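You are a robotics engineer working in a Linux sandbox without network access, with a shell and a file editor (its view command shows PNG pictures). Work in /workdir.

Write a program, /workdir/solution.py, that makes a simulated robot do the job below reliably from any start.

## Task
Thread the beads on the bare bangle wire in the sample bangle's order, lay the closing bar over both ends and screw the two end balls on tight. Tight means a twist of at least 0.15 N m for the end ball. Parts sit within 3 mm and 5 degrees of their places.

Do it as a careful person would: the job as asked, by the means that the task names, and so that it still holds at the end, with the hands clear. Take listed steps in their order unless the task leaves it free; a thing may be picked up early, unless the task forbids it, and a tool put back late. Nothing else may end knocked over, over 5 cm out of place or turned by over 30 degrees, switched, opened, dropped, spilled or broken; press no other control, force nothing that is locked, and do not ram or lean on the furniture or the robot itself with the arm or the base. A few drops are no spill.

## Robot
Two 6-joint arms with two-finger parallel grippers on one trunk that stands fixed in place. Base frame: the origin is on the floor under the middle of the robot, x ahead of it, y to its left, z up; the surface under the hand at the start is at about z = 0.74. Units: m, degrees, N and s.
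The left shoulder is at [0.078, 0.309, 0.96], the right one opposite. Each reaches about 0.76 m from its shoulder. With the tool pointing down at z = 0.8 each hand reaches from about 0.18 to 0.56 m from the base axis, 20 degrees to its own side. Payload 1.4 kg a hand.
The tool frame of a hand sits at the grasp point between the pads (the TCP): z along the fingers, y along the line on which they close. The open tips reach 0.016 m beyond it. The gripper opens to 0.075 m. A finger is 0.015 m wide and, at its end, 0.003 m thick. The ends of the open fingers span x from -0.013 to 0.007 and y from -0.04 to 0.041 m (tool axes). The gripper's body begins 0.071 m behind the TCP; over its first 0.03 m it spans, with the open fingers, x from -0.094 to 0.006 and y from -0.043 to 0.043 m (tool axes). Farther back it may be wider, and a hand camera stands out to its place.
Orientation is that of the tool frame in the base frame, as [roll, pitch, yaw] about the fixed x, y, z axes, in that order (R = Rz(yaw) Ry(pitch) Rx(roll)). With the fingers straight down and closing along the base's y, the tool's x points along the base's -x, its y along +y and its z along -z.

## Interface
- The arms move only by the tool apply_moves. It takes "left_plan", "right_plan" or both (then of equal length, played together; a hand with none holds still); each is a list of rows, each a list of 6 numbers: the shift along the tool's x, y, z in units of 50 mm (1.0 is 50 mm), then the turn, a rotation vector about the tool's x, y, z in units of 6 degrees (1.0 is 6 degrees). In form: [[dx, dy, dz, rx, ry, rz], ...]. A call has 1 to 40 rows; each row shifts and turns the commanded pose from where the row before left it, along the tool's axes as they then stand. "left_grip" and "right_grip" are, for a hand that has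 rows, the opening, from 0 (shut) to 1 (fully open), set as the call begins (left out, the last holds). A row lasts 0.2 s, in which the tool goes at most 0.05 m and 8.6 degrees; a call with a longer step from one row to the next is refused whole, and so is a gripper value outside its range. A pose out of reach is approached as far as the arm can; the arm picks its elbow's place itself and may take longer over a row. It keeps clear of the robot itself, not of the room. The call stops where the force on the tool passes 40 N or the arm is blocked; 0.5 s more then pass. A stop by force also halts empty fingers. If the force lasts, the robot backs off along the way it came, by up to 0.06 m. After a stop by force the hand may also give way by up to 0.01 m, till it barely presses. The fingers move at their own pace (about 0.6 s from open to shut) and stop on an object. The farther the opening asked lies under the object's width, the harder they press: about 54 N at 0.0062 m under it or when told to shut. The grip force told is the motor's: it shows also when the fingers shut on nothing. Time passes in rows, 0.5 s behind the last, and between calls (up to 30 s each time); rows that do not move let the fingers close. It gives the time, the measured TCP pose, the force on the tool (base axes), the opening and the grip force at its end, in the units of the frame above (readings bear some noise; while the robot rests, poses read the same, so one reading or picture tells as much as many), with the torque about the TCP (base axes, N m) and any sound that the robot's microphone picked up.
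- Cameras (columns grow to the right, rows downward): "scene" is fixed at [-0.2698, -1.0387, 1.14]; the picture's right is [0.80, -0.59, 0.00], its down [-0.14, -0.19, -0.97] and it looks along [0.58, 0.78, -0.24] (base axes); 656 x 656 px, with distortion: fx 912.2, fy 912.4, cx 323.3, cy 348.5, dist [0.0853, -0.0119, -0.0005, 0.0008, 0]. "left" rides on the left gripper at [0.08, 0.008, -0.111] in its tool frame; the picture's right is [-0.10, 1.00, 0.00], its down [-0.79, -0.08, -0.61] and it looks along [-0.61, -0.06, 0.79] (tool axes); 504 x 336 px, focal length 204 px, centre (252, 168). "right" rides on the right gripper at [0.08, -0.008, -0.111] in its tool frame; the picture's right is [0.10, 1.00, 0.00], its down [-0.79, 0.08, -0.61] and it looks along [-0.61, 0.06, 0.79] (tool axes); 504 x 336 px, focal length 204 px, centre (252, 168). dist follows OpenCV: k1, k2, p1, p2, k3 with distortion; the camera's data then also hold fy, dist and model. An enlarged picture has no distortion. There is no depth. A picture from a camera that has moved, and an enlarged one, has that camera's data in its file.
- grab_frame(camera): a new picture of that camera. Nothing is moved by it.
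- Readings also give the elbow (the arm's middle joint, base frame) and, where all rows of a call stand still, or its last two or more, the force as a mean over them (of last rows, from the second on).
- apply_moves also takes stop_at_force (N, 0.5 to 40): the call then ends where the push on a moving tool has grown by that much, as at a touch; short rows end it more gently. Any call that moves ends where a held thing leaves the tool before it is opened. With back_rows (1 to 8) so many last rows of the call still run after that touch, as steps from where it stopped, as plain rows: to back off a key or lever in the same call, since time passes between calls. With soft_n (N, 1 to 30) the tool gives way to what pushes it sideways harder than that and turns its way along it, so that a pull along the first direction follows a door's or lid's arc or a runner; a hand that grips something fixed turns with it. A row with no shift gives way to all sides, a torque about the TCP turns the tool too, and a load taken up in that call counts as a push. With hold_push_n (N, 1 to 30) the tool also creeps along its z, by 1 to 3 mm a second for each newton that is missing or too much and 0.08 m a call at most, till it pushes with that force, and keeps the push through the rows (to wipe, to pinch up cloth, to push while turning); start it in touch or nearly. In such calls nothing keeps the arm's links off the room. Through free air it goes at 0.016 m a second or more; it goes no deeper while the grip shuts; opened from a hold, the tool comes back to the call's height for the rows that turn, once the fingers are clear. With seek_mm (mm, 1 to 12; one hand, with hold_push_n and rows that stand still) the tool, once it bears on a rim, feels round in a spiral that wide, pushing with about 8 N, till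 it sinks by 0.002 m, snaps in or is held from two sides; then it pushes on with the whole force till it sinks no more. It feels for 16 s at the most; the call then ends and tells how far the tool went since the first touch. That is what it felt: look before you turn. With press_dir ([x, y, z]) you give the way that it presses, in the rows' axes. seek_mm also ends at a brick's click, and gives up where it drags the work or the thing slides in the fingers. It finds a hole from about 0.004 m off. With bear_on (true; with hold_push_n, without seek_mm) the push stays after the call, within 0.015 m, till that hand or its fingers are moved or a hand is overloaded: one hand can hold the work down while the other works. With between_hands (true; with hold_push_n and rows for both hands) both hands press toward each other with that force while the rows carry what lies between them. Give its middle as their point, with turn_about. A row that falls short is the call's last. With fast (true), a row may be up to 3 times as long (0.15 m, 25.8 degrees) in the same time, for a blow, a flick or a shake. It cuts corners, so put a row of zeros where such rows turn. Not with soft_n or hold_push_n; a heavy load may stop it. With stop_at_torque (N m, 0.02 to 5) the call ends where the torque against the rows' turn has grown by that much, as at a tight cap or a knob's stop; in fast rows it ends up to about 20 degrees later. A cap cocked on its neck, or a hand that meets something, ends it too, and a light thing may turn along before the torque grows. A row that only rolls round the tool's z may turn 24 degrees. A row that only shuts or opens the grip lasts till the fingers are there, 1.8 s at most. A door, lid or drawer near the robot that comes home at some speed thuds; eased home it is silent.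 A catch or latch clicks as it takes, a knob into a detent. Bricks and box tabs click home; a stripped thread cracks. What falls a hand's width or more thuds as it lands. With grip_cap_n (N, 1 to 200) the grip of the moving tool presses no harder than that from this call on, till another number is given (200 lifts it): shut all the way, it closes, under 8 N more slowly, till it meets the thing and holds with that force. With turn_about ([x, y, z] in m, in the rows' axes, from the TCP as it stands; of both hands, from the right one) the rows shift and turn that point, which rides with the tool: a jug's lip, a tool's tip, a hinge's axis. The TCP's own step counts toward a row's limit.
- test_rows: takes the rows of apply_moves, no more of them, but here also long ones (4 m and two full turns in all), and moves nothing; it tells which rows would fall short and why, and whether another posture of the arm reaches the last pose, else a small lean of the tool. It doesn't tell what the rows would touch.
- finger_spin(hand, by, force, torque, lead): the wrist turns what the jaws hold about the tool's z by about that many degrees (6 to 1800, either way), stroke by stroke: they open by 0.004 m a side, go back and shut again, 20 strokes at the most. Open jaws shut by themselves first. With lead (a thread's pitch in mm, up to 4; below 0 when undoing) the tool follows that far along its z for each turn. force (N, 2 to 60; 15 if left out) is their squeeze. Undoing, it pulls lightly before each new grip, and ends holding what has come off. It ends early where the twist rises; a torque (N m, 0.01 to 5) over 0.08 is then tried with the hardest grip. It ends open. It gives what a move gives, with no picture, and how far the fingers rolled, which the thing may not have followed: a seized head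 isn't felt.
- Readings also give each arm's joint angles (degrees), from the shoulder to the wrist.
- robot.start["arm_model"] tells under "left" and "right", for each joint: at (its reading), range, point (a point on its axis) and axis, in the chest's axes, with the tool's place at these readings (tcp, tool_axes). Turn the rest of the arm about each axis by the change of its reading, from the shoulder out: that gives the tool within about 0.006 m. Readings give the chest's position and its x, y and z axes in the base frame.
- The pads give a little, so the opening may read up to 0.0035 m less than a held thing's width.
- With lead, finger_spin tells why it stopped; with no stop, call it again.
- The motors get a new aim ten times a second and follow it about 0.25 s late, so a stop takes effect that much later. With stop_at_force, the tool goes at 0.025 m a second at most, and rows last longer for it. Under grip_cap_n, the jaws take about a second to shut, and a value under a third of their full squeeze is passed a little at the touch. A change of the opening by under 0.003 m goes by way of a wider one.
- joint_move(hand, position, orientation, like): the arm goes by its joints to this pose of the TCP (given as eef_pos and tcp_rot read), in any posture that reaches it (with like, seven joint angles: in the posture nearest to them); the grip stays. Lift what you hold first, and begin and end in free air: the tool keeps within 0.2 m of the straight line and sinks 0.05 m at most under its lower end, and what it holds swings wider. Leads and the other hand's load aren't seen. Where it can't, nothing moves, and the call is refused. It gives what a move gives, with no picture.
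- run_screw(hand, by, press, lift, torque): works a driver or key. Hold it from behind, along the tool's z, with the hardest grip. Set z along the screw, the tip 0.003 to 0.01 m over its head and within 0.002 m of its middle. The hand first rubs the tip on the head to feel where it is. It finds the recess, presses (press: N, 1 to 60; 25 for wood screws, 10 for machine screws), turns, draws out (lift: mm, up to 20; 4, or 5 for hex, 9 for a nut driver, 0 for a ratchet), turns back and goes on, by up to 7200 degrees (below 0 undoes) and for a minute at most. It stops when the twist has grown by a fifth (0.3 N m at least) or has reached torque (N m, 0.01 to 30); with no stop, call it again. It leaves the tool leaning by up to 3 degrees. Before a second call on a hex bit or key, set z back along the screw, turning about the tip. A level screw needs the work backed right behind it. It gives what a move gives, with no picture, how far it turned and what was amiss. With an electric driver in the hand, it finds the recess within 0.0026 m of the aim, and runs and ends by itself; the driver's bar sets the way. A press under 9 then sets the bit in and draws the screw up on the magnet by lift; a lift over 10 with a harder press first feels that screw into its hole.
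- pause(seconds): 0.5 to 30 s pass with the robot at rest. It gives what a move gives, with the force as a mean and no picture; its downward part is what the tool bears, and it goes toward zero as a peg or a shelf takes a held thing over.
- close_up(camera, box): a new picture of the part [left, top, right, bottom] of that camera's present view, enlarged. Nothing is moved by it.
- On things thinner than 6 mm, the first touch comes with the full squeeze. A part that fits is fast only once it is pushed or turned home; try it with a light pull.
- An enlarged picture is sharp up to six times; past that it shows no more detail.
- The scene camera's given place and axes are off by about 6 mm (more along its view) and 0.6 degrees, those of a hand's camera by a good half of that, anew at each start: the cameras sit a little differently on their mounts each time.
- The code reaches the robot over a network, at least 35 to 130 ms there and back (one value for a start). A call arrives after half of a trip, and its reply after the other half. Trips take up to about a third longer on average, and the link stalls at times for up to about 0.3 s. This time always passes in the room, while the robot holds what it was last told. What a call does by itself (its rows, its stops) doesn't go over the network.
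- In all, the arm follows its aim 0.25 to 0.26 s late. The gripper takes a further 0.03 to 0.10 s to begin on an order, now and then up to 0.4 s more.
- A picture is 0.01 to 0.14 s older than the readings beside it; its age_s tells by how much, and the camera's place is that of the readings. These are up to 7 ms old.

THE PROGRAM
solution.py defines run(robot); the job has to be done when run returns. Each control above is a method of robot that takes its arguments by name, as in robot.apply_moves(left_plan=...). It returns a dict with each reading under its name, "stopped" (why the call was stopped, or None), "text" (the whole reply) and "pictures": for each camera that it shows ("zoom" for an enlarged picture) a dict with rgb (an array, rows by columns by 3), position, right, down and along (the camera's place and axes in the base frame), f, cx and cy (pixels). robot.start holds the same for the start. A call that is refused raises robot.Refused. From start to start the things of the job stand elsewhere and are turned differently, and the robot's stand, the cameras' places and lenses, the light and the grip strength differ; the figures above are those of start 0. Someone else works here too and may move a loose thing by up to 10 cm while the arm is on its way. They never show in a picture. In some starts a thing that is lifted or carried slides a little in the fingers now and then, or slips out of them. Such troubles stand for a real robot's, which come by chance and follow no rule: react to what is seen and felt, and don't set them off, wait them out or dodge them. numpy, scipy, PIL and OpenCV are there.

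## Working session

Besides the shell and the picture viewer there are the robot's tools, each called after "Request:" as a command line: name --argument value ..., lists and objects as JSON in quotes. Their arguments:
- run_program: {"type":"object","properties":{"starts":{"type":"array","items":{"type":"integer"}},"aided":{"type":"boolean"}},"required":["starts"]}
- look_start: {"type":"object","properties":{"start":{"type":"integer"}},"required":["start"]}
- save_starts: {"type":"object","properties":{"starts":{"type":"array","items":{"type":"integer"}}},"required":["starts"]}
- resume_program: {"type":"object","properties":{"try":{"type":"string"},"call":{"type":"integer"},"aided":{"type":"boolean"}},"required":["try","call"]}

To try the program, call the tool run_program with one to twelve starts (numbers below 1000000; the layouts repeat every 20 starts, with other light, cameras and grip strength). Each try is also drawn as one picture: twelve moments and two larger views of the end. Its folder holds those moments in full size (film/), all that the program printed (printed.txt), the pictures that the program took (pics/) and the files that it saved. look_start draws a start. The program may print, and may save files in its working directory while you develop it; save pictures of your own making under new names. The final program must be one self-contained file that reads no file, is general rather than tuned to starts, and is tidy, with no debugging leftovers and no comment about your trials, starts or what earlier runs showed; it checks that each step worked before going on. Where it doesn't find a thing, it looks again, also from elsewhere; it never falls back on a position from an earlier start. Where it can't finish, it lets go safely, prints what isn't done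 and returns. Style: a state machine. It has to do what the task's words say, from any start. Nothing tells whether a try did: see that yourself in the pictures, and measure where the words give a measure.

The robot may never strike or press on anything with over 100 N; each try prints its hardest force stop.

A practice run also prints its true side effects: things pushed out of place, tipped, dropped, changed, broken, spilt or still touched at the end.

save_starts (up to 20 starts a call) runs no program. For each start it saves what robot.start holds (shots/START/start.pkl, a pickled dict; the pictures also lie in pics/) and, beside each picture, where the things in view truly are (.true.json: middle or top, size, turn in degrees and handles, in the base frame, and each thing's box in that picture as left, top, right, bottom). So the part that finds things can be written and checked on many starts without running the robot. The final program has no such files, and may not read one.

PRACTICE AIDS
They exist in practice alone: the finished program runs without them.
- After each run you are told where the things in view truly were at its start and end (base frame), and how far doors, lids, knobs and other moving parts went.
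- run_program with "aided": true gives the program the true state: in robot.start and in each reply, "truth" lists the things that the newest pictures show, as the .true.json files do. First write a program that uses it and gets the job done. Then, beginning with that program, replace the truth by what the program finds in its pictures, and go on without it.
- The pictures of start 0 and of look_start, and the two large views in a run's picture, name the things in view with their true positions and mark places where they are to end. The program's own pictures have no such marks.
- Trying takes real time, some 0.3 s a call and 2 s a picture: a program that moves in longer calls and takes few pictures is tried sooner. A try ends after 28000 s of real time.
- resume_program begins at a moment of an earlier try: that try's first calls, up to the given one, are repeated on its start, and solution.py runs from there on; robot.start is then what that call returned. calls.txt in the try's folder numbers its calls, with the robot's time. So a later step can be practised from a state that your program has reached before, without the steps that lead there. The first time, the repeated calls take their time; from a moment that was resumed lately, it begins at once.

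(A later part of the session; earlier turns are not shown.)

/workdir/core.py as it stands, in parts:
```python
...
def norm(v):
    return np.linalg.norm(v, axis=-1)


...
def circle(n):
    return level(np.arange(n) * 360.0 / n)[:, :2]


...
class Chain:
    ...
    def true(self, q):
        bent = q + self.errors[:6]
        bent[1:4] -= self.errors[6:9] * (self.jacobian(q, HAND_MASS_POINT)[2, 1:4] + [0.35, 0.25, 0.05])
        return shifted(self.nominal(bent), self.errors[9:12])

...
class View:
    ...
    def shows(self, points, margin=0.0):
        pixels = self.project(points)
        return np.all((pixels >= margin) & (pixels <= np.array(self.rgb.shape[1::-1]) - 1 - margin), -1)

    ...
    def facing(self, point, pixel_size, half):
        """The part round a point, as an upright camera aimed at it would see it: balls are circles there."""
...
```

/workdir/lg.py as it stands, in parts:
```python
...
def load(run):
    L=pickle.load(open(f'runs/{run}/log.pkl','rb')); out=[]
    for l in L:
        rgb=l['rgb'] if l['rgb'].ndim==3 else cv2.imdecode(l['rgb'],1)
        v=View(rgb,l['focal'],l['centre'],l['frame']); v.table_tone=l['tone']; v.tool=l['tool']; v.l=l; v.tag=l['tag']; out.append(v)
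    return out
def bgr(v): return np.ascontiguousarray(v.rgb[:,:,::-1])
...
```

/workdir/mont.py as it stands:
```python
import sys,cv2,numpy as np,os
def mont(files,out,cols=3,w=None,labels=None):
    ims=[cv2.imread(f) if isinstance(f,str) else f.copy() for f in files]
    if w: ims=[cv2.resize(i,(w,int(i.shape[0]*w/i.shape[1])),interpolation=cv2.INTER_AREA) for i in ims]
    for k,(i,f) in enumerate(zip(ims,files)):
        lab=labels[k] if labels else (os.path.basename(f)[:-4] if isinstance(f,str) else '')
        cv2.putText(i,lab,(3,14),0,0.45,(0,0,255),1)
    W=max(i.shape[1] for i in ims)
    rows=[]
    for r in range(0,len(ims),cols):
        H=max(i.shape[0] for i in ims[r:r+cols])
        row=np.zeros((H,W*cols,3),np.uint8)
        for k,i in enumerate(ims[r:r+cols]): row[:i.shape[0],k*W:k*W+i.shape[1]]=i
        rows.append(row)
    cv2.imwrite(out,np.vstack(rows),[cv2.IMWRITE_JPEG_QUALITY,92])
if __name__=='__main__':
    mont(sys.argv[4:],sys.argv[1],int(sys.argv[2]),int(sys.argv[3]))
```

```bash
cd /workdir && cat src/50_arm.py src/60_survey.py dev.py exp.py
```

```text
# ---------------------------------------------------------------- moving

FULL_OPENING = 0.075
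GRIP_POINT = np.array([0.0025, 0.0, 0.0125])


class Arm(Chain):
    """One arm. Its soft joints stop short of their aim, so each is aimed past its goal."""
    SLACK = np.radians([0.17, 0.45, 0.27, 0.32, 0.22, 0.2])
    STIFFNESS = np.array([100, 130, 130, 30, 25, 15])

    def __init__(self, robot, side, shared):
        super().__init__(robot.start, side)
        self.robot, self.shared = robot, shared
        self.sign = 1 if side == 'left' else -1
        self.aim = self.read_pose(robot.start)
        self.bias, self.doubt = np.zeros(6), 6.0
        self.picture = robot.start['pictures'][side]
        self.opening = FULL_OPENING
        self._joints = (None, None)

    @property
    def reading(self):
        return self.shared['reading']

    @property
    def joints(self):
        if self._joints[0] is not self.reading:
            self._joints = (self.reading, self.read_joints(self.reading))
        return self._joints[1]

    @property
    def here(self):
        return self.true(self.joints)

    @property
    def width(self):
        return self.reading[self.side + '_width']

    def send(self, aims, opening=None, step=0.03, swing=7.0, rest=0, **options):
        """Move the commanded pose along straight lines through the aims. Returns why it stopped early, or None."""
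        rows, start = [], self.aim
        for end in aims:
            twist, shift = turn_vector(start[:3, :3].T @ end[:3, :3]), end[:3, 3] - start[:3, 3]
            count = int(np.ceil(max(norm(shift) / step, np.degrees(norm(twist)) / swing, 1)))
            for i in range(count):
                axes = start[:3, :3] @ turn(twist * i / count)
                rows.append((np.r_[shift @ axes / 0.05, np.degrees(twist) / 6] / count).tolist())
            start = end
        rows += [[0.0] * 6] * rest
        if opening is not None:
            options[self.side + '_grip'], self.opening = opening / FULL_OPENING, opening
        for first in range(0, len(rows), 40):
            self.shared['reading'] = self.robot.apply_moves(**{self.side + '_plan': rows[first:first + 40]}, **options)
            if self.reading['stopped']:
                self.aim = self.read_pose(self.reading)
                return self.reading['stopped']
        self.aim = start
        return None

    def move(self, *goals, free=True, press=0.0, **options):
        """Bring the true tool through the goals. In free air, what it misses the last one by corrects the bias."""
        aims, q = [], self.joints
        first = q
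        for goal in goals:
            before, q = q, self.solve(goal, q)[0]
            way = np.clip((q - before) / np.radians(0.12), -1, 1)
            strain = -press * self.jacobian(q, GRIP_POINT)[2] / self.STIFFNESS
            aims.append(self.nominal(q + way * self.SLACK + strain - self.bias))
        stopped = self.send(aims, **options)
        self.doubt = min(self.doubt + 0.15 + (np.abs(q - first).max() / 0.15) ** 2, 6.0)
        if free and not stopped:
            miss = self.joints - q
            self.doubt += 6.0 * (np.abs(miss).max() > np.radians(0.8))
            self.doubt /= 1 + self.doubt
            self.bias += self.doubt * miss
        return stopped

    def settle(self, goal, within, tries=5):
        """Move to a pose in free air till the tool rests that near it sideways."""
        for _ in range(tries):
            self.move(goal, step=0.006)
            miss = place(self.here, GRIP_POINT) - place(goal, GRIP_POINT)
            if norm(miss * [1, 1, 0.6]) < within:
                break

    def nudge(self, shift, **options):
        return self.move(shifted(self.here, shift), **options)

    def grip(self, opening, **options):
        return self.send([], opening, rest=4, **options)

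    def look(self, box):
        picture = self.robot.close_up(camera=self.side, box=[float(b) for b in box])['pictures']['zoom']
        return HandView(picture, self, self.joints)

    def look_at(self, point, zoom=6.0):
        """An enlarged picture round a point."""
        size = np.array(self.picture['rgb'].shape[1::-1])
        half = size / zoom / 2
        middle = np.clip(HandView(self.picture, self, self.joints).project(point), half, size - half)
        return self.look(np.r_[middle - half, middle + half])
SURVEY = [(0, -5, (0.30, 0.30, 1.00)), (0, 8, (0.46, 0.30, 0.98)), (0, 25, (0.53, 0.30, 0.98)),
          (-30, 22, (0.46, 0.08, 1.00)), (-25, 35, (0.36, 0.14, 1.00)), (-45, 0, (0.31, 0.08, 1.00))]


def park_pose(arm):
    return pose(tool_rotation(0, 10), [0.32, arm.sign * 0.34, 0.99])


def survey_views(arms):
    views = []
    for arm in arms:
        arm.move(park_pose(arm), opening=FULL_OPENING)
    for arm in arms:
        for yaw, pitch, position in SURVEY:
            arm.move(pose(tool_rotation(arm.sign * yaw, pitch), np.multiply(position, [1, arm.sign, 1])), rest=1)
            views += [arm.look(box) for box in ([0, 0, 270, 180], [234, 0, 504, 180])]
        arm.table_tone = measure_table_tone([v for v in views if v.chain is arm])
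        arm.move(park_pose(arm))
    return views
import pickle, time
np.set_printoptions(precision=2, suppress=True, linewidth=200, floatmode='fixed', sign=' ')
LOG = []
TEXT = open('trace.txt', 'w')
def note(*a):
    print(f'[{len(LOG) - 1}]', *a, file=TEXT, flush=True)
def keep(tag, v, **kw):
    v.entry = dict(tag=tag, rgb=cv2.imencode('.png', v.rgb)[1], focal=v.focal, centre=v.centre, frame=v.frame, tool=getattr(v, 'tool', None),
                   tone=v.table_tone if hasattr(v, 'chain') else None, fits=[], **kw)
    LOG.append(v.entry)
    return v
def scene(robot, tag, X, size=0.035):
    p = robot.start['pictures']['scene']; v = View(p['rgb'], p['f'], [p['cx'], p['cy']], camera_pose(p))
    h = size * v.focal / norm(X - v.eye); u = np.clip(v.project(X), h, 656 - h)
    z = robot.close_up(camera='scene', box=[float(a) for a in np.r_[u - h, u + h]])['pictures']['zoom']
    return keep('S ' + tag, View(z['rgb'], z['f'], [z['cx'], z['cy']], camera_pose(z)))
import sys
def _caller():
    f = sys._getframe(2)
    while f.f_code.co_name in ('look_at', '<listcomp>', '<genexpr>', '<lambda>'): f = f.f_back
    return f.f_code.co_name
_look = Arm.look
def _look2(self, box):
    return keep(self.side[0] + ' ' + _caller(), _look(self, box), joints=self.joints, width=self.width, side=self.side)
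Arm.look = _look2
_fit = Edges.fit
def _fit2(self, shape, frame, **kw):
    f = _fit(self, shape, frame, **kw)
    name = [k for k in ('BEAD', 'BALL', 'BAR', 'WIRE_END') if globals()[k] is shape]
    if name and hasattr(self.view, 'entry'):
        self.view.entry['fits'].append((name[0], self.view.entry['frame'] @ np.linalg.inv(self.view.frame) @ f.frame, f.support))
    return f
Edges.fit = _fit2
MOVES = []
_move = Arm.move
def _move2(self, *goals, **kw):
    q0 = self.joints; b = self.bias.copy()
    r = _move(self, *goals, **kw)
    MOVES.append((self.side, len(goals), kw.get('free', True), q0, self.solve(goals[-1], self.joints)[0], self.joints, b, (self.here - goals[-1])[:3, 3]))
    extra = [l for l in self.reading['text'].split('\n') if l and not l.startswith(('clock', 'left_', 'right_', 'chest', 'left joints', 'right joints', 'stops so far'))]
    if extra: note('!!', _caller(), ' | '.join(extra)[:200])
    return r
Arm.move = _move2
def run(robot):
    try:
        experiment(robot)
    finally:
        pickle.dump(MOVES, open('moves.pkl', 'wb'))
        pickle.dump(LOG, open('log.pkl', 'wb'))
def setup(robot):
    shared = {'reading': robot.start}
    arms = [Arm(robot, s, shared) for s in ('left', 'right')]
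    views = survey_views(arms)
    S = [g for v in views for g in sight_round_parts(v)]
    calibrate(views, S, 0.075)
    G = [g for g in group_sightings(S, 0.008) if len(g) > 2]
    top=TopView(views,0.075)
    return arms, [(g[0].kind,g[0].at(rest_height(g))) for g in G], top.stand(), top.boards()
def find(view,shape,frame,reach,in_front=(),**kw):
    E=Edges(view,frame[:3,3],reach+0.0135,in_front=in_front); fr,sc=E.search(shape,frame,reach); return E.fit(shape,fr,**kw)
def pick(arm,shape,X,pitch,cap=25):
    yaw=heading(X-arm.foot); R=tool_rotation(yaw,pitch)
    arm.move(pose_with(R,GRIP_POINT,[X[0],X[1],0.93]),pose_with(R,GRIP_POINT,X+[0,0,0.04]),opening=0.032,rest=1)
    for dz,reach in ((0.016,0.015),(0.005,0.004),(0.0,0.004),(None,0.004)):
        f=find(arm.look_at(X),shape,pose(np.eye(3),X),reach,tilt=3); X=f.position
        note('pick',X*1e3,local(arm.here,X)*1e3,np.degrees(f.axis[:2]),round(f.support,2),arm.reading[arm.side+'_force'])
        if dz is not None: arm.settle(pose_with(R,GRIP_POINT if shape is BEAD else np.array([.002,0,.0108]),X+[0,0,dz]),0.001 if dz==0 else 0.003)
    h=np.linalg.inv(arm.here)@pose(np.eye(3),X)
    note('shut',arm.grip(0.0,grip_cap_n=cap),arm.width,arm.reading[arm.side+'_gripper_force'],local(arm.here,X)*1e3)
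    arm.move(pose_with(R,GRIP_POINT,[X[0],X[1],0.93]))
    return h

def measure(arm,shape,h,tips,k,reach):
    part=arm.here@h; fits=[]
    for i in (k,1-k):
        tip=tips[i]+(fits[0].position-tips[k] if fits else 0)
        v=arm.look_at(tip if fits else (tip+part[:3,3])/2,6.0 if fits else 5.0 if norm(tip-part[:3,3])<0.02 else 4.0)
        fits.append(find(v,WIRE_END,pose(np.eye(3),tip),reach,depth=0.004))
    b=find(fits[0].view,shape,part,0.004,depth=0.00003,tilt=0.2)
    if k: fits=fits[::-1]
    eye=v.eye; rays=[unit(f.position-eye) for f in fits]; u=unit(tips[1]-tips[0]); W=np.eye(3)+15*np.outer(u,u)
    r=np.linalg.lstsq(W@np.transpose([-rays[0],rays[1]]),W@u*0.072,rcond=None)[0]
    tips=eye+r[:,None]*np.array(rays)
    note('meas',(b.position-tips[k])*1e3,'range',r*1e3-[norm(f.position-eye)*1e3 for f in fits],np.array([f.support for f in fits+[b]]),'tip',tips[k]*1e3,(tips[1]-tips[0])*1e3,'h',local(arm.here,b.position)*1e3,np.degrees(b.axis[:2]))
    return tips[k]+np.outer(np.arange(2)-k,u*0.072),np.linalg.inv(arm.here)@b.frame
def over(arm,shape,h,tips,k,pitch,half,yaw=0):
    R=tool_rotation(yaw,pitch)
    arm.move(pose_with(R,h[:3,3],tips[k]+[0,0,0.06]),pose_with(R,h[:3,3],tips[k]+[0,0,half+0.018]),rest=1)
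    for gap in (0.010,0.005,None):
        tips,h=measure(arm,shape,h,tips,k,0.011 if gap==0.010 else 0.003)
        if gap: arm.settle(pose_with(R,h[:3,3],tips[k]+[0,0,half+gap]),0.0015)
    return R,h,tips[k]
def state(arm,h,tip,tag):
    r=arm.reading; extra=[l for l in r['text'].split('\n') if not l.startswith(('clock','left_','right_','chest','left joints','right joints'))]
    note(tag,(place(arm.here,h[:3,3])-tip)*1e3,round(heading(-arm.here[:3,0]),1),r[arm.side+'_force'],r[arm.side+'_moment'],arm.width,r['stopped'],extra)
def experiment(robot):
    arms,P,stand,boards=setup(robot); L,Rr=arms
    def choose(arm,ball):
        def good(k,X):
            d=norm((X-arm.foot)[:2])
            return ((k=='ball')==ball and 0.27<d<0.6 and stand.beside(X)>0.04 and (X[0]<0.45 or X[1]*arm.sign>stand.middle[1]*arm.sign+0.12) and all(abs(b.beside(X))>0.018 for b in boards)
                and all(norm(X-Y)>0.035 for _,Y in P if Y is not X) and any(norm(X-t['centre'])<0.015 and t['tilt']==0 and 'bar' not in t['name'] for t in robot.start['truth']))
        c=[i for i,(k,X) in enumerate(P) if good(k,X)]
        return P.pop(c[0]) if c else None
    tips=np.r_[stand.middle[:2],WIRE_TOP_Z]+np.outer([1,-1],[0,0.036,0])
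    for arm,ball in ((Rr,1),(L,1)):
        c=choose(arm,ball)
        if not c: continue
        note('=====',arm.side,c)
        shape,half=(BALL,0.0075) if ball else (BEAD,0.006)
        h=pick(arm,shape,c[1],40)
        R,h,tip=over(arm,shape,h,tips,int(arm is Rr),40,half)
        arm.settle(pose_with(R,h[:3,3],tip+[0,0,half+0.002]),0.0007)
        for pr in (0.3,1.0,2.0):
            arm.move(pose_with(R,h[:3,3],tip+[0,0,half-0.001]),step=0.003,rest=1,free=False,press=pr); state(arm,h,tip,f'in {pr}')
            arm.look_at(tip)
        radial=heading(tip-arm.foot); a0=0; X=place(arm.here,h[:3,3]); X1=X
        opt=dict(stop_at_torque=0.2) if stand.middle[0]<0.52 else {}
        for stroke in range(26):
            A=np.linspace(0,1,2+int(abs(a0-radial+55)/7))[1:]
            arm.move(*[pose_with(tool_rotation(a0+t*(radial-55-a0),40),h[:3,3],X+t*(X1-X)) for t in A],free=False,swing=8,rest=2,press=2 if stroke==0 else 0,**opt); state(arm,h,tip,'turned')
            arm.grip(0.028)
            if stroke==0:
                X1=place(arm.here,h[:3,3]); arm.move(pose_with(tool_rotation(0,40),GRIP_POINT,X+0.003*UP)); v=arm.look_at(X); f=find(v,BALL,pose(np.eye(3),X),0.005,tilt=3,depth=0.01); note('   ball0',(f.position-tip)*1e3,f.support); arm.look_at(tip-[0,arm.sign*0.072,0])
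            a1=heading(-arm.here[:3,0]); a0=radial+55
            arm.move(*[pose_with(tool_rotation(a,40),np.array([.002,0,.0108]),X) for a in np.linspace(a1,a0,16)],swing=8,rest=1)
            f=find(arm.look_at(X),BALL,pose(np.eye(3),X),0.005,tilt=3,depth=0.004); note('   ball',(f.position-tip)*1e3,np.degrees(f.axis[:2]),round(f.support,2))
            if f.support<0.35: break
            X=f.position; h=np.linalg.inv(arm.here)@f.frame; arm.grip(0.0)
        return
```

View /workdir/start0/pics/000_scene.png

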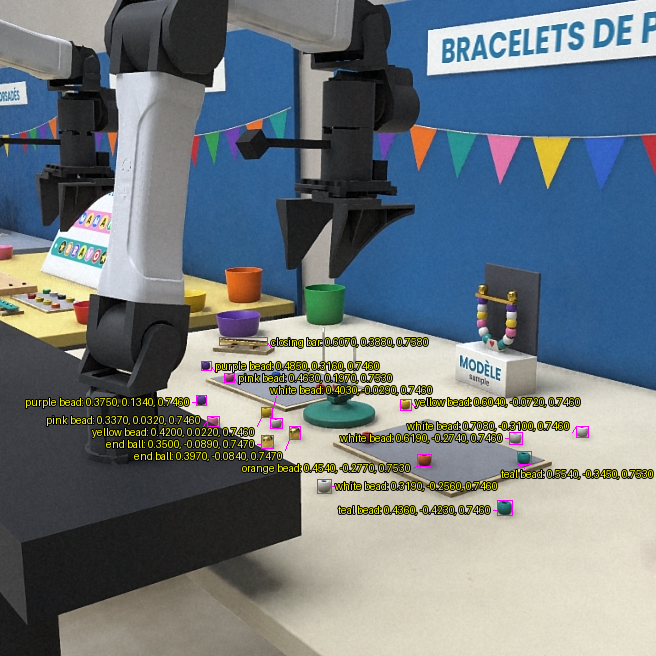

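```bash
cd /workdir && cat build.py show.py lg.py an13.py; ls shots | head -30; ls shots/0 shots/0/pics; ls runs; python3 -c "
import json
for c in ('scene','left','right'):
    d=json.load(open(f'shots/0/pics/000_{c}.true.json'))
    print(c, type(d), len(d))
    for t in (d if isinstance(d,list) else d.get('things',d))[:20]: print('  ',t)
"
```

```text
import glob,sys
parts=[open(f).read().strip('\n') for f in sorted(glob.glob('/workdir/src/*.py'))]
open('/workdir/core.py','w').write('\n\n\n'.join(parts)+'\n')
open('/workdir/solution.py','w').write('\n\n\n'.join(parts+[open(f).read().strip('\n') for f in sys.argv[1:]])+'\n')
import core
from lg import *
def draw(v,gain=1.0):
    im=np.clip(bgr(v)*gain,0,255).astype(np.uint8); best={}
    for name,fr,sup in v.l.get('fits',[]):
        key=(name,tuple(np.round(fr[:3,3]/0.03))) if name=='WIRE_END' else name
        if key not in best or sup>=best[key][2]: best[key]=(name,fr,sup)
    for name,fr,sup in best.values():
        sh=getattr(core,name); P=place(fr,sh.points[sh.seen_from(local(fr,v.eye))])
        for p in v.project(P)[::3 if name=="WIRE_END" else 1]: cv2.circle(im,tuple(np.round(np.clip(p,-999,999)*16).astype(int).tolist()),9,(0,255,0),-1,cv2.LINE_AA,4)
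    if v.tool is not None: im=np.ascontiguousarray(im[::-1,::-1])
    return im,' '.join(f'{b[2]:.2f}' for b in best.values())
def show(items,cols=5,out='tmp/a.jpg',width=1750):
    d=[draw(v) for _,v in items]
    mont([x[0] if x[0].shape[0]<400 else x[0][110:547] for x in d],out,cols,min(504,width//cols),[f"{i} {v.tag} {x[1]}" for (i,v),x in zip(items,d)])
if __name__=='__main__':
    a=sys.argv[1:]; cols=int(a.pop()) if len(a)%2 else 5; items=[]
    for run,idx in zip(a[::2],a[1::2]):
        L=load(run); items+=[(i,L[i]) for i in eval(idx) if i<len(L)]
    show(items,cols)
import pickle,sys,time,glob
from core import *
from mont import mont
np.set_printoptions(precision=2,suppress=True,linewidth=200,floatmode='fixed',sign=' ')
def load(run):
    L=pickle.load(open(f'runs/{run}/log.pkl','rb')); out=[]
    for l in L:
        rgb=l['rgb'] if l['rgb'].ndim==3 else cv2.imdecode(l['rgb'],1)
        v=View(rgb,l['focal'],l['centre'],l['frame']); v.table_tone=l['tone']; v.tool=l['tool']; v.l=l; v.tag=l['tag']; out.append(v)
    return out
def bgr(v): return np.ascontiguousarray(v.rgb[:,:,::-1])
def overlay(E,fits,size=420,gain=1.3):
    im=np.clip(bgr(E.patch)*gain,0,255).astype(np.uint8); k=size/len(im); im=cv2.resize(im,(size,size),interpolation=cv2.INTER_CUBIC)
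    for sh,fr in fits:
        for p in E.outline(sh,fr)[1]: cv2.circle(im,tuple(np.round(((p+.5)*k-.5)*16).astype(int).tolist()),8,(0,255,0),-1,cv2.LINE_AA,4)
    return im
from lg import *
ims=[]
for s in (1,4,6,7,8,9,11,14,15,17):
    tr,ch,V,S=pickle.load(open(f'tmp/cal_{s}.pkl','rb')); t=time.time()
    T=TopView(V,0.075); st=T.stand(); B=T.boards(); C=T.cups(); bar=T.bar(); t1=time.time(); sm=T.sample_bangle()
    tb=[x for x in tr.values() if 'bar' in x['name'] and 'wire' not in x['name']][0]
    print(s,f'{t1-t:.1f} {time.time()-t1:.1f}',st.middle[:2]*1e3,[(b.middle[:2].round(3).tolist(),round(b.yaw)) for b in B],len(C),'bar',None if bar is None else ((bar[:3,3]-tb['centre'])*1e3,round(wrap(heading(bar[:3,0])-tb['yaw'],180),1)))
    print('    ',None if sm is None else (sm[0][:2,3],round(heading(sm[0][:3,0])),[''.join(c[:2] for c in side) for side in sm[1]]))
    if bar is not None:
        v=min([v for v in V if v.shows(bar[:3,3],40)],key=lambda v:norm(v.eye-bar[:3,3])); E=Edges(v,bar[:3,3],0.06,0.0005); ims.append(overlay(E,[(BAR,bar)],340)); print('    ',E.fit(BAR,bar).support)
mont(ims,'tmp/a.jpg',5)
0
1
10
11
12
13
14
15
16
17
18
19
2
3
4
5
6
7
8
9
shots/0:
pics
start.pkl

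shots/0/pics:
000_left.json
000_left.png
000_left.true.json
000_right.json
000_right.png
000_right.true.json
000_scene.json
000_scene.png
000_scene.true.json
002_start0
003_start3
004_start3
005_start16
005_start3
006_start1
006_start11
006_start14
006_start15
006_start17
006_start4
006_start6
006_start7
006_start8
006_start9
007_start9
008_start0
008_start1
008_start6
008_start9
009_start0
009_start6
010_start0
010_start6
011_start6
012_start0
012_start6
013_start0
013_start6
scene <class 'dict'> 2
   {'name': 'teal bead', 'centre': [0.436, -0.423, 0.746], 'size': [0.016, 0.016, 0.012], 'yaw': 170.0, 'tilt': 0, 'foot_top_z': [0.74, 0.752], 'box': [497, 500, 512, 515]}
   {'name': 'white bead', 'centre': [0.319, -0.256, 0.746], 'size': [0.016, 0.016, 0.012], 'yaw': -151.0, 'tilt': 0, 'foot_top_z': [0.74, 0.752], 'box': [317, 479, 331, 493]}
   {'name': 'pink bead', 'centre': [0.463, 0.197, 0.753], 'size': [0.016, 0.016, 0.012], 'yaw': -137.0, 'tilt': 0, 'foot_top_z': [0.747, 0.759], 'box': [224, 373, 234, 382]}
   {'name': 'yellow bead', 'centre': [0.604, -0.072, 0.746], 'size': [0.016, 0.016, 0.012], 'yaw': -130.0, 'tilt': 0, 'foot_top_z': [0.74, 0.752], 'box': [400, 399, 411, 410]}
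   {'name': 'white bead', 'centre': [0.708, -0.31, 0.746], 'size': [0.016, 0.016, 0.012], 'yaw': 76.0, 'tilt': 0, 'foot_top_z': [0.74, 0.752], 'box': [576, 426, 588, 437]}
   {'name': 'purple bead', 'centre': [0.375, 0.134, 0.746], 'size': [0.016, 0.016, 0.012], 'yaw': 119.0, 'tilt': 0, 'foot_top_z': [0.74, 0.752], 'box': [196, 395, 206, 405]}
   {'name': 'teal bead', 'centre': [0.554, -0.345, 0.753], 'size': [0.016, 0.016, 0.012], 'yaw': 118.0, 'tilt': 0, 'foot_top_z': [0.747, 0.759], 'box': [517, 451, 531, 464]}
   {'name': 'white bead', 'centre': [0.403, -0.029, 0.746], 'size': [0.016, 0.016, 0.012], 'yaw': 104.0, 'tilt': 0, 'foot_top_z': [0.74, 0.752], 'box': [270, 418, 282, 428]}
   {'name': 'pink bead', 'centre': [0.337, 0.032, 0.746], 'size': [0.016, 0.016, 0.012], 'yaw': -112.0, 'tilt': 0, 'foot_top_z': [0.74, 0.752], 'box': [207, 416, 219, 426]}
   {'name': 'yellow bead', 'centre': [0.42, 0.022, 0.746], 'size': [0.016, 0.016, 0.012], 'yaw': 65.0, 'tilt': 0, 'foot_top_z': [0.74, 0.752], 'box': [261, 407, 272, 417]}
   {'name': 'white bead', 'centre': [0.619, -0.274, 0.746], 'size': [0.016, 0.016, 0.012], 'yaw': -125.0, 'tilt': 180, 'foot_top_z': [0.74, 0.752], 'box': [509, 432, 522, 444]}
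   {'name': 'purple bead', 'centre': [0.485, 0.316, 0.746], 'size': [0.016, 0.016, 0.012], 'yaw': 163.0, 'tilt': 0, 'foot_top_z': [0.74, 0.752], 'box': [201, 361, 211, 370]}
   {'name': 'closing bar', 'centre': [0.607, 0.388, 0.758], 'size': [0.092, 0.016, 0.005], 'yaw': -56.0, 'tilt': 0, 'foot_top_z': [0.756, 0.761], 'box': [219, 337, 267, 345]}
   {'name': 'end ball', 'centre': [0.397, -0.084, 0.747], 'size': [0.016, 0.016, 0.015], 'yaw': -155.0, 'tilt': 0, 'foot_top_z': [0.74, 0.755], 'box': [289, 426, 300, 439]}
   {'name': 'end ball', 'centre': [0.35, -0.089, 0.747], 'size': [0.016, 0.016, 0.015], 'yaw': -29.0, 'tilt': 0, 'foot_top_z': [0.74, 0.755], 'box': [261, 435, 273, 448]}
   {'name': 'orange bead', 'centre': [0.454, -0.277, 0.753], 'size': [0.016, 0.016, 0.012], 'yaw': -90.0, 'tilt': 0, 'foot_top_z': [0.747, 0.759], 'box': [417, 454, 431, 466]}
left <class 'dict'> 2
   {'name': 'teal bead', 'centre': [0.436, -0.423, 0.746], 'size': [0.016, 0.016, 0.012], 'yaw': 170.0, 'tilt': 0, 'foot_top_z': [0.74, 0.752]}
   {'name': 'white bead', 'centre': [0.319, -0.256, 0.746], 'size': [0.016, 0.016, 0.012], 'yaw': -151.0, 'tilt': 0, 'foot_top_z': [0.74, 0.752]}
   {'name': 'pink bead', 'centre': [0.463, 0.197, 0.753], 'size': [0.016, 0.016, 0.012], 'yaw': -137.0, 'tilt': 0, 'foot_top_z': [0.747, 0.759], 'box': [149, 172, 157, 179]}
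   {'name': 'yellow bead', 'centre': [0.604, -0.072, 0.746], 'size': [0.016, 0.016, 0.012], 'yaw': -130.0, 'tilt': 0, 'foot_top_z': [0.74, 0.752], 'box': [74, 221, 82, 227]}
   {'name': 'white bead', 'centre': [0.708, -0.31, 0.746], 'size': [0.016, 0.016, 0.012], 'yaw': 76.0, 'tilt': 0, 'foot_top_z': [0.74, 0.752], 'box': [21, 249, 29, 255]}
   {'name': 'purple bead', 'centre': [0.375, 0.134, 0.746], 'size': [0.016, 0.016, 0.012], 'yaw': 119.0, 'tilt': 0, 'foot_top_z': [0.74, 0.752], 'box': [101, 139, 112, 147]}
   {'name': 'teal bead', 'centre': [0.554, -0.345, 0.753], 'size': [0.016, 0.016, 0.012], 'yaw': 118.0, 'tilt': 0, 'foot_top_z': [0.747, 0.759]}
   {'name': 'white bead', 'centre': [0.403, -0.029, 0.746], 'size': [0.016, 0.016, 0.012], 'yaw': 104.0, 'tilt': 0, 'foot_top_z': [0.74, 0.752], 'box': [34, 159, 45, 167]}
   {'name': 'pink bead', 'centre': [0.337, 0.032, 0.746], 'size': [0.016, 0.016, 0.012], 'yaw': -112.0, 'tilt': 0, 'foot_top_z': [0.74, 0.752], 'box': [39, 127, 51, 136]}
   {'name': 'yellow bead', 'centre': [0.42, 0.022, 0.746], 'size': [0.016, 0.016, 0.012], 'yaw': 65.0, 'tilt': 0, 'foot_top_z': [0.74, 0.752], 'box': [63, 163, 73, 170]}
   {'name': 'white bead', 'centre': [0.619, -0.274, 0.746], 'size': [0.016, 0.016, 0.012], 'yaw': -125.0, 'tilt': 180, 'foot_top_z': [0.74, 0.752], 'box': [8, 231, 17, 237]}
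   {'name': 'purple bead', 'centre': [0.485, 0.316, 0.746], 'size': [0.016, 0.016, 0.012], 'yaw': 163.0, 'tilt': 0, 'foot_top_z': [0.74, 0.752], 'box': [206, 172, 211, 180]}
   {'name': 'closing bar', 'centre': [0.607, 0.388, 0.758], 'size': [0.092, 0.016, 0.005], 'yaw': -56.0, 'tilt': 0, 'foot_top_z': [0.756, 0.761], 'box': [231, 202, 261, 222]}
   {'name': 'end ball', 'centre': [0.397, -0.084, 0.747], 'size': [0.016, 0.016, 0.015], 'yaw': -155.0, 'tilt': 0, 'foot_top_z': [0.74, 0.755], 'box': [6, 159, 19, 167]}
   {'name': 'end ball', 'centre': [0.35, -0.089, 0.747], 'size': [0.016, 0.016, 0.015], 'yaw': -29.0, 'tilt': 0, 'foot_top_z': [0.74, 0.755]}
   {'name': 'orange bead', 'centre': [0.454, -0.277, 0.753], 'size': [0.016, 0.016, 0.012], 'yaw': -90.0, 'tilt': 0, 'foot_top_z': [0.747, 0.759]}
right <class 'dict'> 2
   {'name': 'teal bead', 'centre': [0.436, -0.423, 0.746], 'size': [0.016, 0.016, 0.012], 'yaw': 170.0, 'tilt': 0, 'foot_top_z': [0.74, 0.752], 'box': [144, 124, 154, 133]}
   {'name': 'white bead', 'centre': [0.319, -0.256, 0.746], 'size': [0.016, 0.016, 0.012], 'yaw': -151.0, 'tilt': 0, 'foot_top_z': [0.74, 0.752], 'box': [234, 71, 244, 81]}
   {'name': 'pink bead', 'centre': [0.463, 0.197, 0.753], 'size': [0.016, 0.016, 0.012], 'yaw': -137.0, 'tilt': 0, 'foot_top_z': [0.747, 0.759], 'box': [428, 168, 438, 175]}
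   {'name': 'yellow bead', 'centre': [0.604, -0.072, 0.746], 'size': [0.016, 0.016, 0.012], 'yaw': -130.0, 'tilt': 0, 'foot_top_z': [0.74, 0.752]}
   {'name': 'white bead', 'centre': [0.708, -0.31, 0.746], 'size': [0.016, 0.016, 0.012], 'yaw': 76.0, 'tilt': 0, 'foot_top_z': [0.74, 0.752], 'box': [204, 220, 210, 226]}
   {'name': 'purple bead', 'centre': [0.375, 0.134, 0.746], 'size': [0.016, 0.016, 0.012], 'yaw': 119.0, 'tilt': 0, 'foot_top_z': [0.74, 0.752], 'box': [424, 127, 435, 136]}
   {'name': 'teal bead', 'centre': [0.554, -0.345, 0.753], 'size': [0.016, 0.016, 0.012], 'yaw': 118.0, 'tilt': 0, 'foot_top_z': [0.747, 0.759]}
   {'name': 'white bead', 'centre': [0.403, -0.029, 0.746], 'size': [0.016, 0.016, 0.012], 'yaw': 104.0, 'tilt': 0, 'foot_top_z': [0.74, 0.752], 'box': [342, 131, 351, 140]}
   {'name': 'pink bead', 'centre': [0.337, 0.032, 0.746], 'size': [0.016, 0.016, 0.012], 'yaw': -112.0, 'tilt': 0, 'foot_top_z': [0.74, 0.752], 'box': [386, 103, 397, 112]}
   {'name': 'yellow bead', 'centre': [0.42, 0.022, 0.746], 'size': [0.016, 0.016, 0.012], 'yaw': 65.0, 'tilt': 0, 'foot_top_z': [0.74, 0.752], 'box': [362, 141, 371, 149]}
   {'name': 'white bead', 'centre': [0.619, -0.274, 0.746], 'size': [0.016, 0.016, 0.012], 'yaw': -125.0, 'tilt': 180, 'foot_top_z': [0.74, 0.752], 'box': [218, 197, 225, 204]}
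   {'name': 'purple bead', 'centre': [0.485, 0.316, 0.746], 'size': [0.016, 0.016, 0.012], 'yaw': 163.0, 'tilt': 0, 'foot_top_z': [0.74, 0.752], 'box': [465, 178, 476, 185]}
   {'name': 'closing bar', 'centre': [0.607, 0.388, 0.758], 'size': [0.092, 0.016, 0.005], 'yaw': -56.0, 'tilt': 0, 'foot_top_z': [0.756, 0.761], 'box': [445, 214, 486, 229]}
   {'name': 'end ball', 'centre': [0.397, -0.084, 0.747], 'size': [0.016, 0.016, 0.015], 'yaw': -155.0, 'tilt': 0, 'foot_top_z': [0.74, 0.755], 'box': [317, 125, 326, 134]}
   {'name': 'end ball', 'centre': [0.35, -0.089, 0.747], 'size': [0.016, 0.016, 0.015], 'yaw': -29.0, 'tilt': 0, 'foot_top_z': [0.74, 0.755], 'box': [323, 101, 332, 111]}
   {'name': 'orange bead', 'centre': [0.454, -0.277, 0.753], 'size': [0.016, 0.016, 0.012], 'yaw': -90.0, 'tilt': 0, 'foot_top_z': [0.747, 0.759], 'box': [218, 142, 226, 150]}
```

```bash
cd /workdir && cat > an16.py <<'E'
import json,numpy as np,cv2
col=dict(white=(255,255,255),teal=(160,160,0),pink=(180,130,255),yellow=(0,230,230),purple=(200,0,130),red=(0,0,255),orange=(0,140,255),blue=(255,60,0),end=(0,160,200))
ims=[]
for s in range(20):
    T={}
    for c in ('scene','left','right'):
        d=json.load(open(f'shots/{s}/pics/000_{c}.true.json'))
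        for t in d['things']: T[(t['name'],tuple(t['centre']))]=t
    im=np.full((260,440,3),90,np.uint8); k=330
    P=lambda x,y:(int(220-y*k),int(300-x*k))
    for sg in (1,-1):
        for r in (.25,.62): cv2.circle(im,P(.06,.3*sg),int(r*k),(120,120,120),1)
    hard=[]
    for t in T.values():
        x,y,z=t['centre']; n=t['name'].split()[0]
        if n in col:
            cv2.circle(im,P(x,y),4,col[n],-1)
            if t['tilt'] not in (0,180): cv2.circle(im,P(x,y),7,(0,0,0),1)
            d=min(np.hypot(x-.06,y-.3),np.hypot(x-.06,y+.3))
            if n not in('red','orange','blue') and (d>.64 or d<.23 or (t['tilt'] not in (0,180)) or (n=='end' and t['tilt'])): hard.append(f"{n}({x:.2f},{y:.2f}) d{d:.3f}"+(f" t{t['tilt']}" if t['tilt'] else ''))
        else:
            b=cv2.boxPoints(((x,y),tuple(t['size'][:2]),t['yaw'])); cv2.polylines(im,[np.int32([P(*p) for p in b])],True,(0,200,255),1)
            if 'closing' not in t['name']: hard.append(f"[{t['name']} {x} {y}]")
    cv2.putText(im,str(s),(5,20),0,.6,(255,255,255)); ims.append(im); print(s,len(T),hard)
cv2.imwrite('tmp/a.png',np.vstack([np.hstack(ims[i:i+4]) for i in range(0,20,4)]))
E
python3 an16.py; python3 -c "
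import json; d=json.load(open('/workdir/shots/0/pics/000_scene.true.json')); print({k:v for k,v in d.items() if k!='things'})"
```

```text
0 16 ['white(0.71,-0.31) d0.648']
1 16 ['purple(0.65,-0.04) d0.646', 'white(0.75,0.23) d0.690', 'white(0.70,-0.12) d0.661', 'end(0.40,0.16) d0.362 t180']
2 16 ['white(0.68,-0.11) d0.651', 'end(0.61,-0.18) d0.566 t180']
3 16 ['white(0.55,-0.03) d0.561 t90', '[bare bangle wire 0.498 0.05]']
4 16 ['pink(0.70,0.40) d0.652', 'white(0.69,0.17) d0.645']
5 16 ['white(0.65,-0.05) d0.642', 'yellow(0.68,-0.10) d0.651']
6 16 ['pink(0.80,0.26) d0.744', 'white(0.59,-0.13) d0.558 t90', 'purple(0.67,0.04) d0.660']
7 16 ['white(0.68,0.01) d0.684', 'white(0.71,0.06) d0.696', 'end(0.51,0.02) d0.527 t90']
8 16 ['purple(0.46,0.28) d0.405 t104', 'white(0.63,0.01) d0.642']
9 16 ['[bead dish 0.478 0.516]']
10 16 []
11 16 ['teal(0.66,0.06) d0.646', 'pink(0.28,0.33) d0.224', 'yellow(0.43,0.21) d0.383 t90', 'end(0.61,-0.03) d0.614 t180']
12 16 ['purple(0.67,0.01) d0.676', 'end(0.28,0.28) d0.224', '[bare bangle wire 0.498 0.0]']
13 16 ['teal(0.68,-0.07) d0.664', 'yellow(0.72,0.15) d0.681']
14 16 ['white(0.23,0.18) d0.206', 'white(0.64,-0.02) d0.640', 'end(0.76,0.12) d0.726']
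15 16 ['pink(0.68,-0.00) d0.689', 'end(0.38,-0.35) d0.322 t90']
16 16 ['white(0.44,-0.26) d0.383 t29', 'pink(0.40,0.33) d0.343 t90']
17 16 ['pink(0.67,0.07) d0.652', 'pink(0.57,0.27) d0.515 t90', '[bead dish 0.528 0.516]']
18 16 ['yellow(0.70,-0.06) d0.685']
19 16 ['yellow(0.66,0.00) d0.670']
{'time_s': 0.0}
```

View /workdir/tmp/a.png

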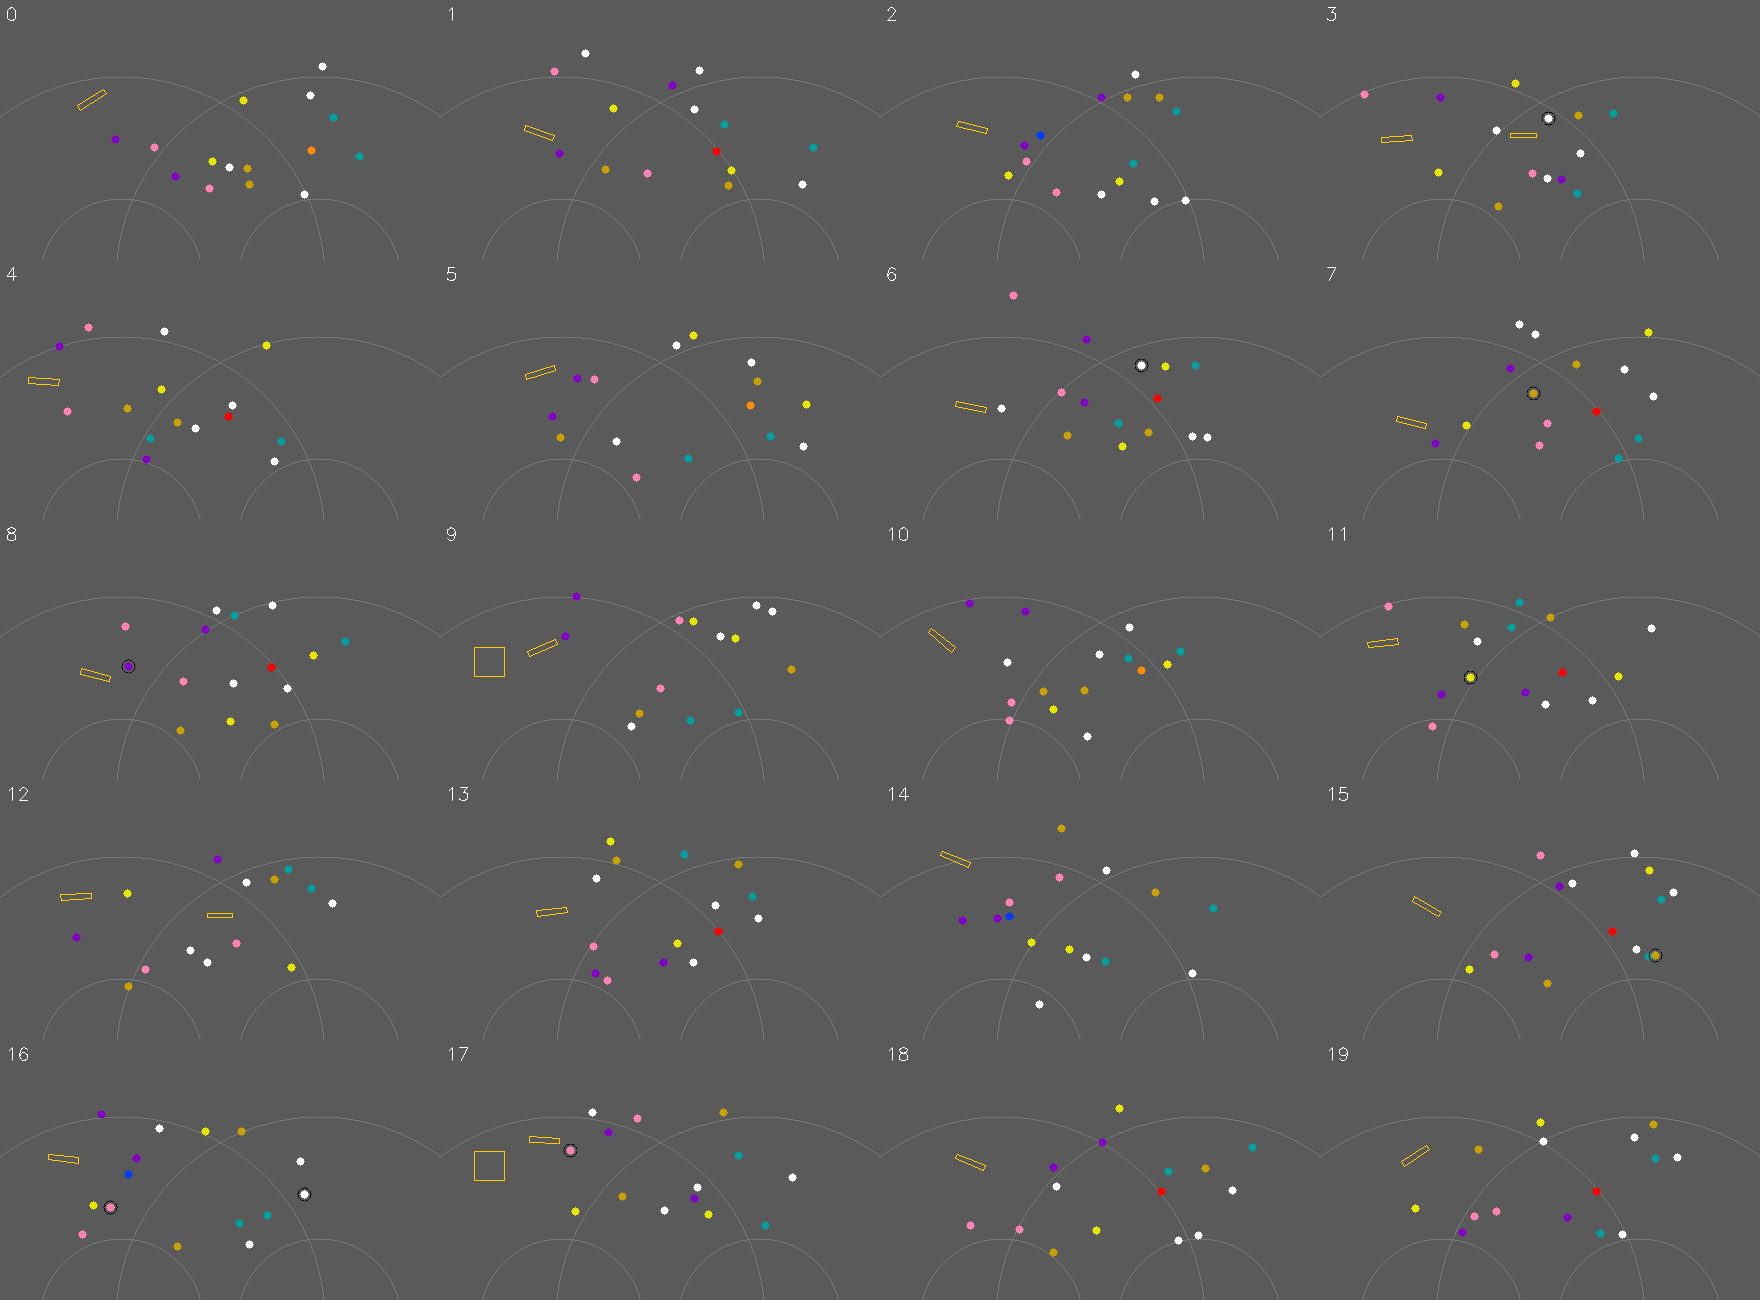

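```bash
cd /workdir && cat > an17.py <<'E'
from lg import *
ims=[];lab=[]
for s in (1,11,7,15,8,17):
    tr,ch,V,S=pickle.load(open(f'tmp/cal_{s}.pkl','rb'))
    for t in tr.values():
        if ('ball' in t['name'] and s in(1,11,7,15)) or t['tilt'] not in(0,180):
            X=np.array(t['centre']); v=min([v for v in V if v.shows(X,30)],key=lambda v:norm(v.eye-X))
            ims.append(np.clip(bgr(v.facing(X,0.00025,120))*1.2,0,255).astype(np.uint8)); lab.append(f"{s} {t['name']} {t['tilt']}")
L=load('013_start0')
for i in (24,25,27): ims.append(cv2.resize(bgr(L[i])[::-1,::-1][:,84:420],(241,241))); lab.append('')
mont(ims,'tmp/a.jpg',7,241,lab)
E
python3 an17.py
```

```text
(no output)
```

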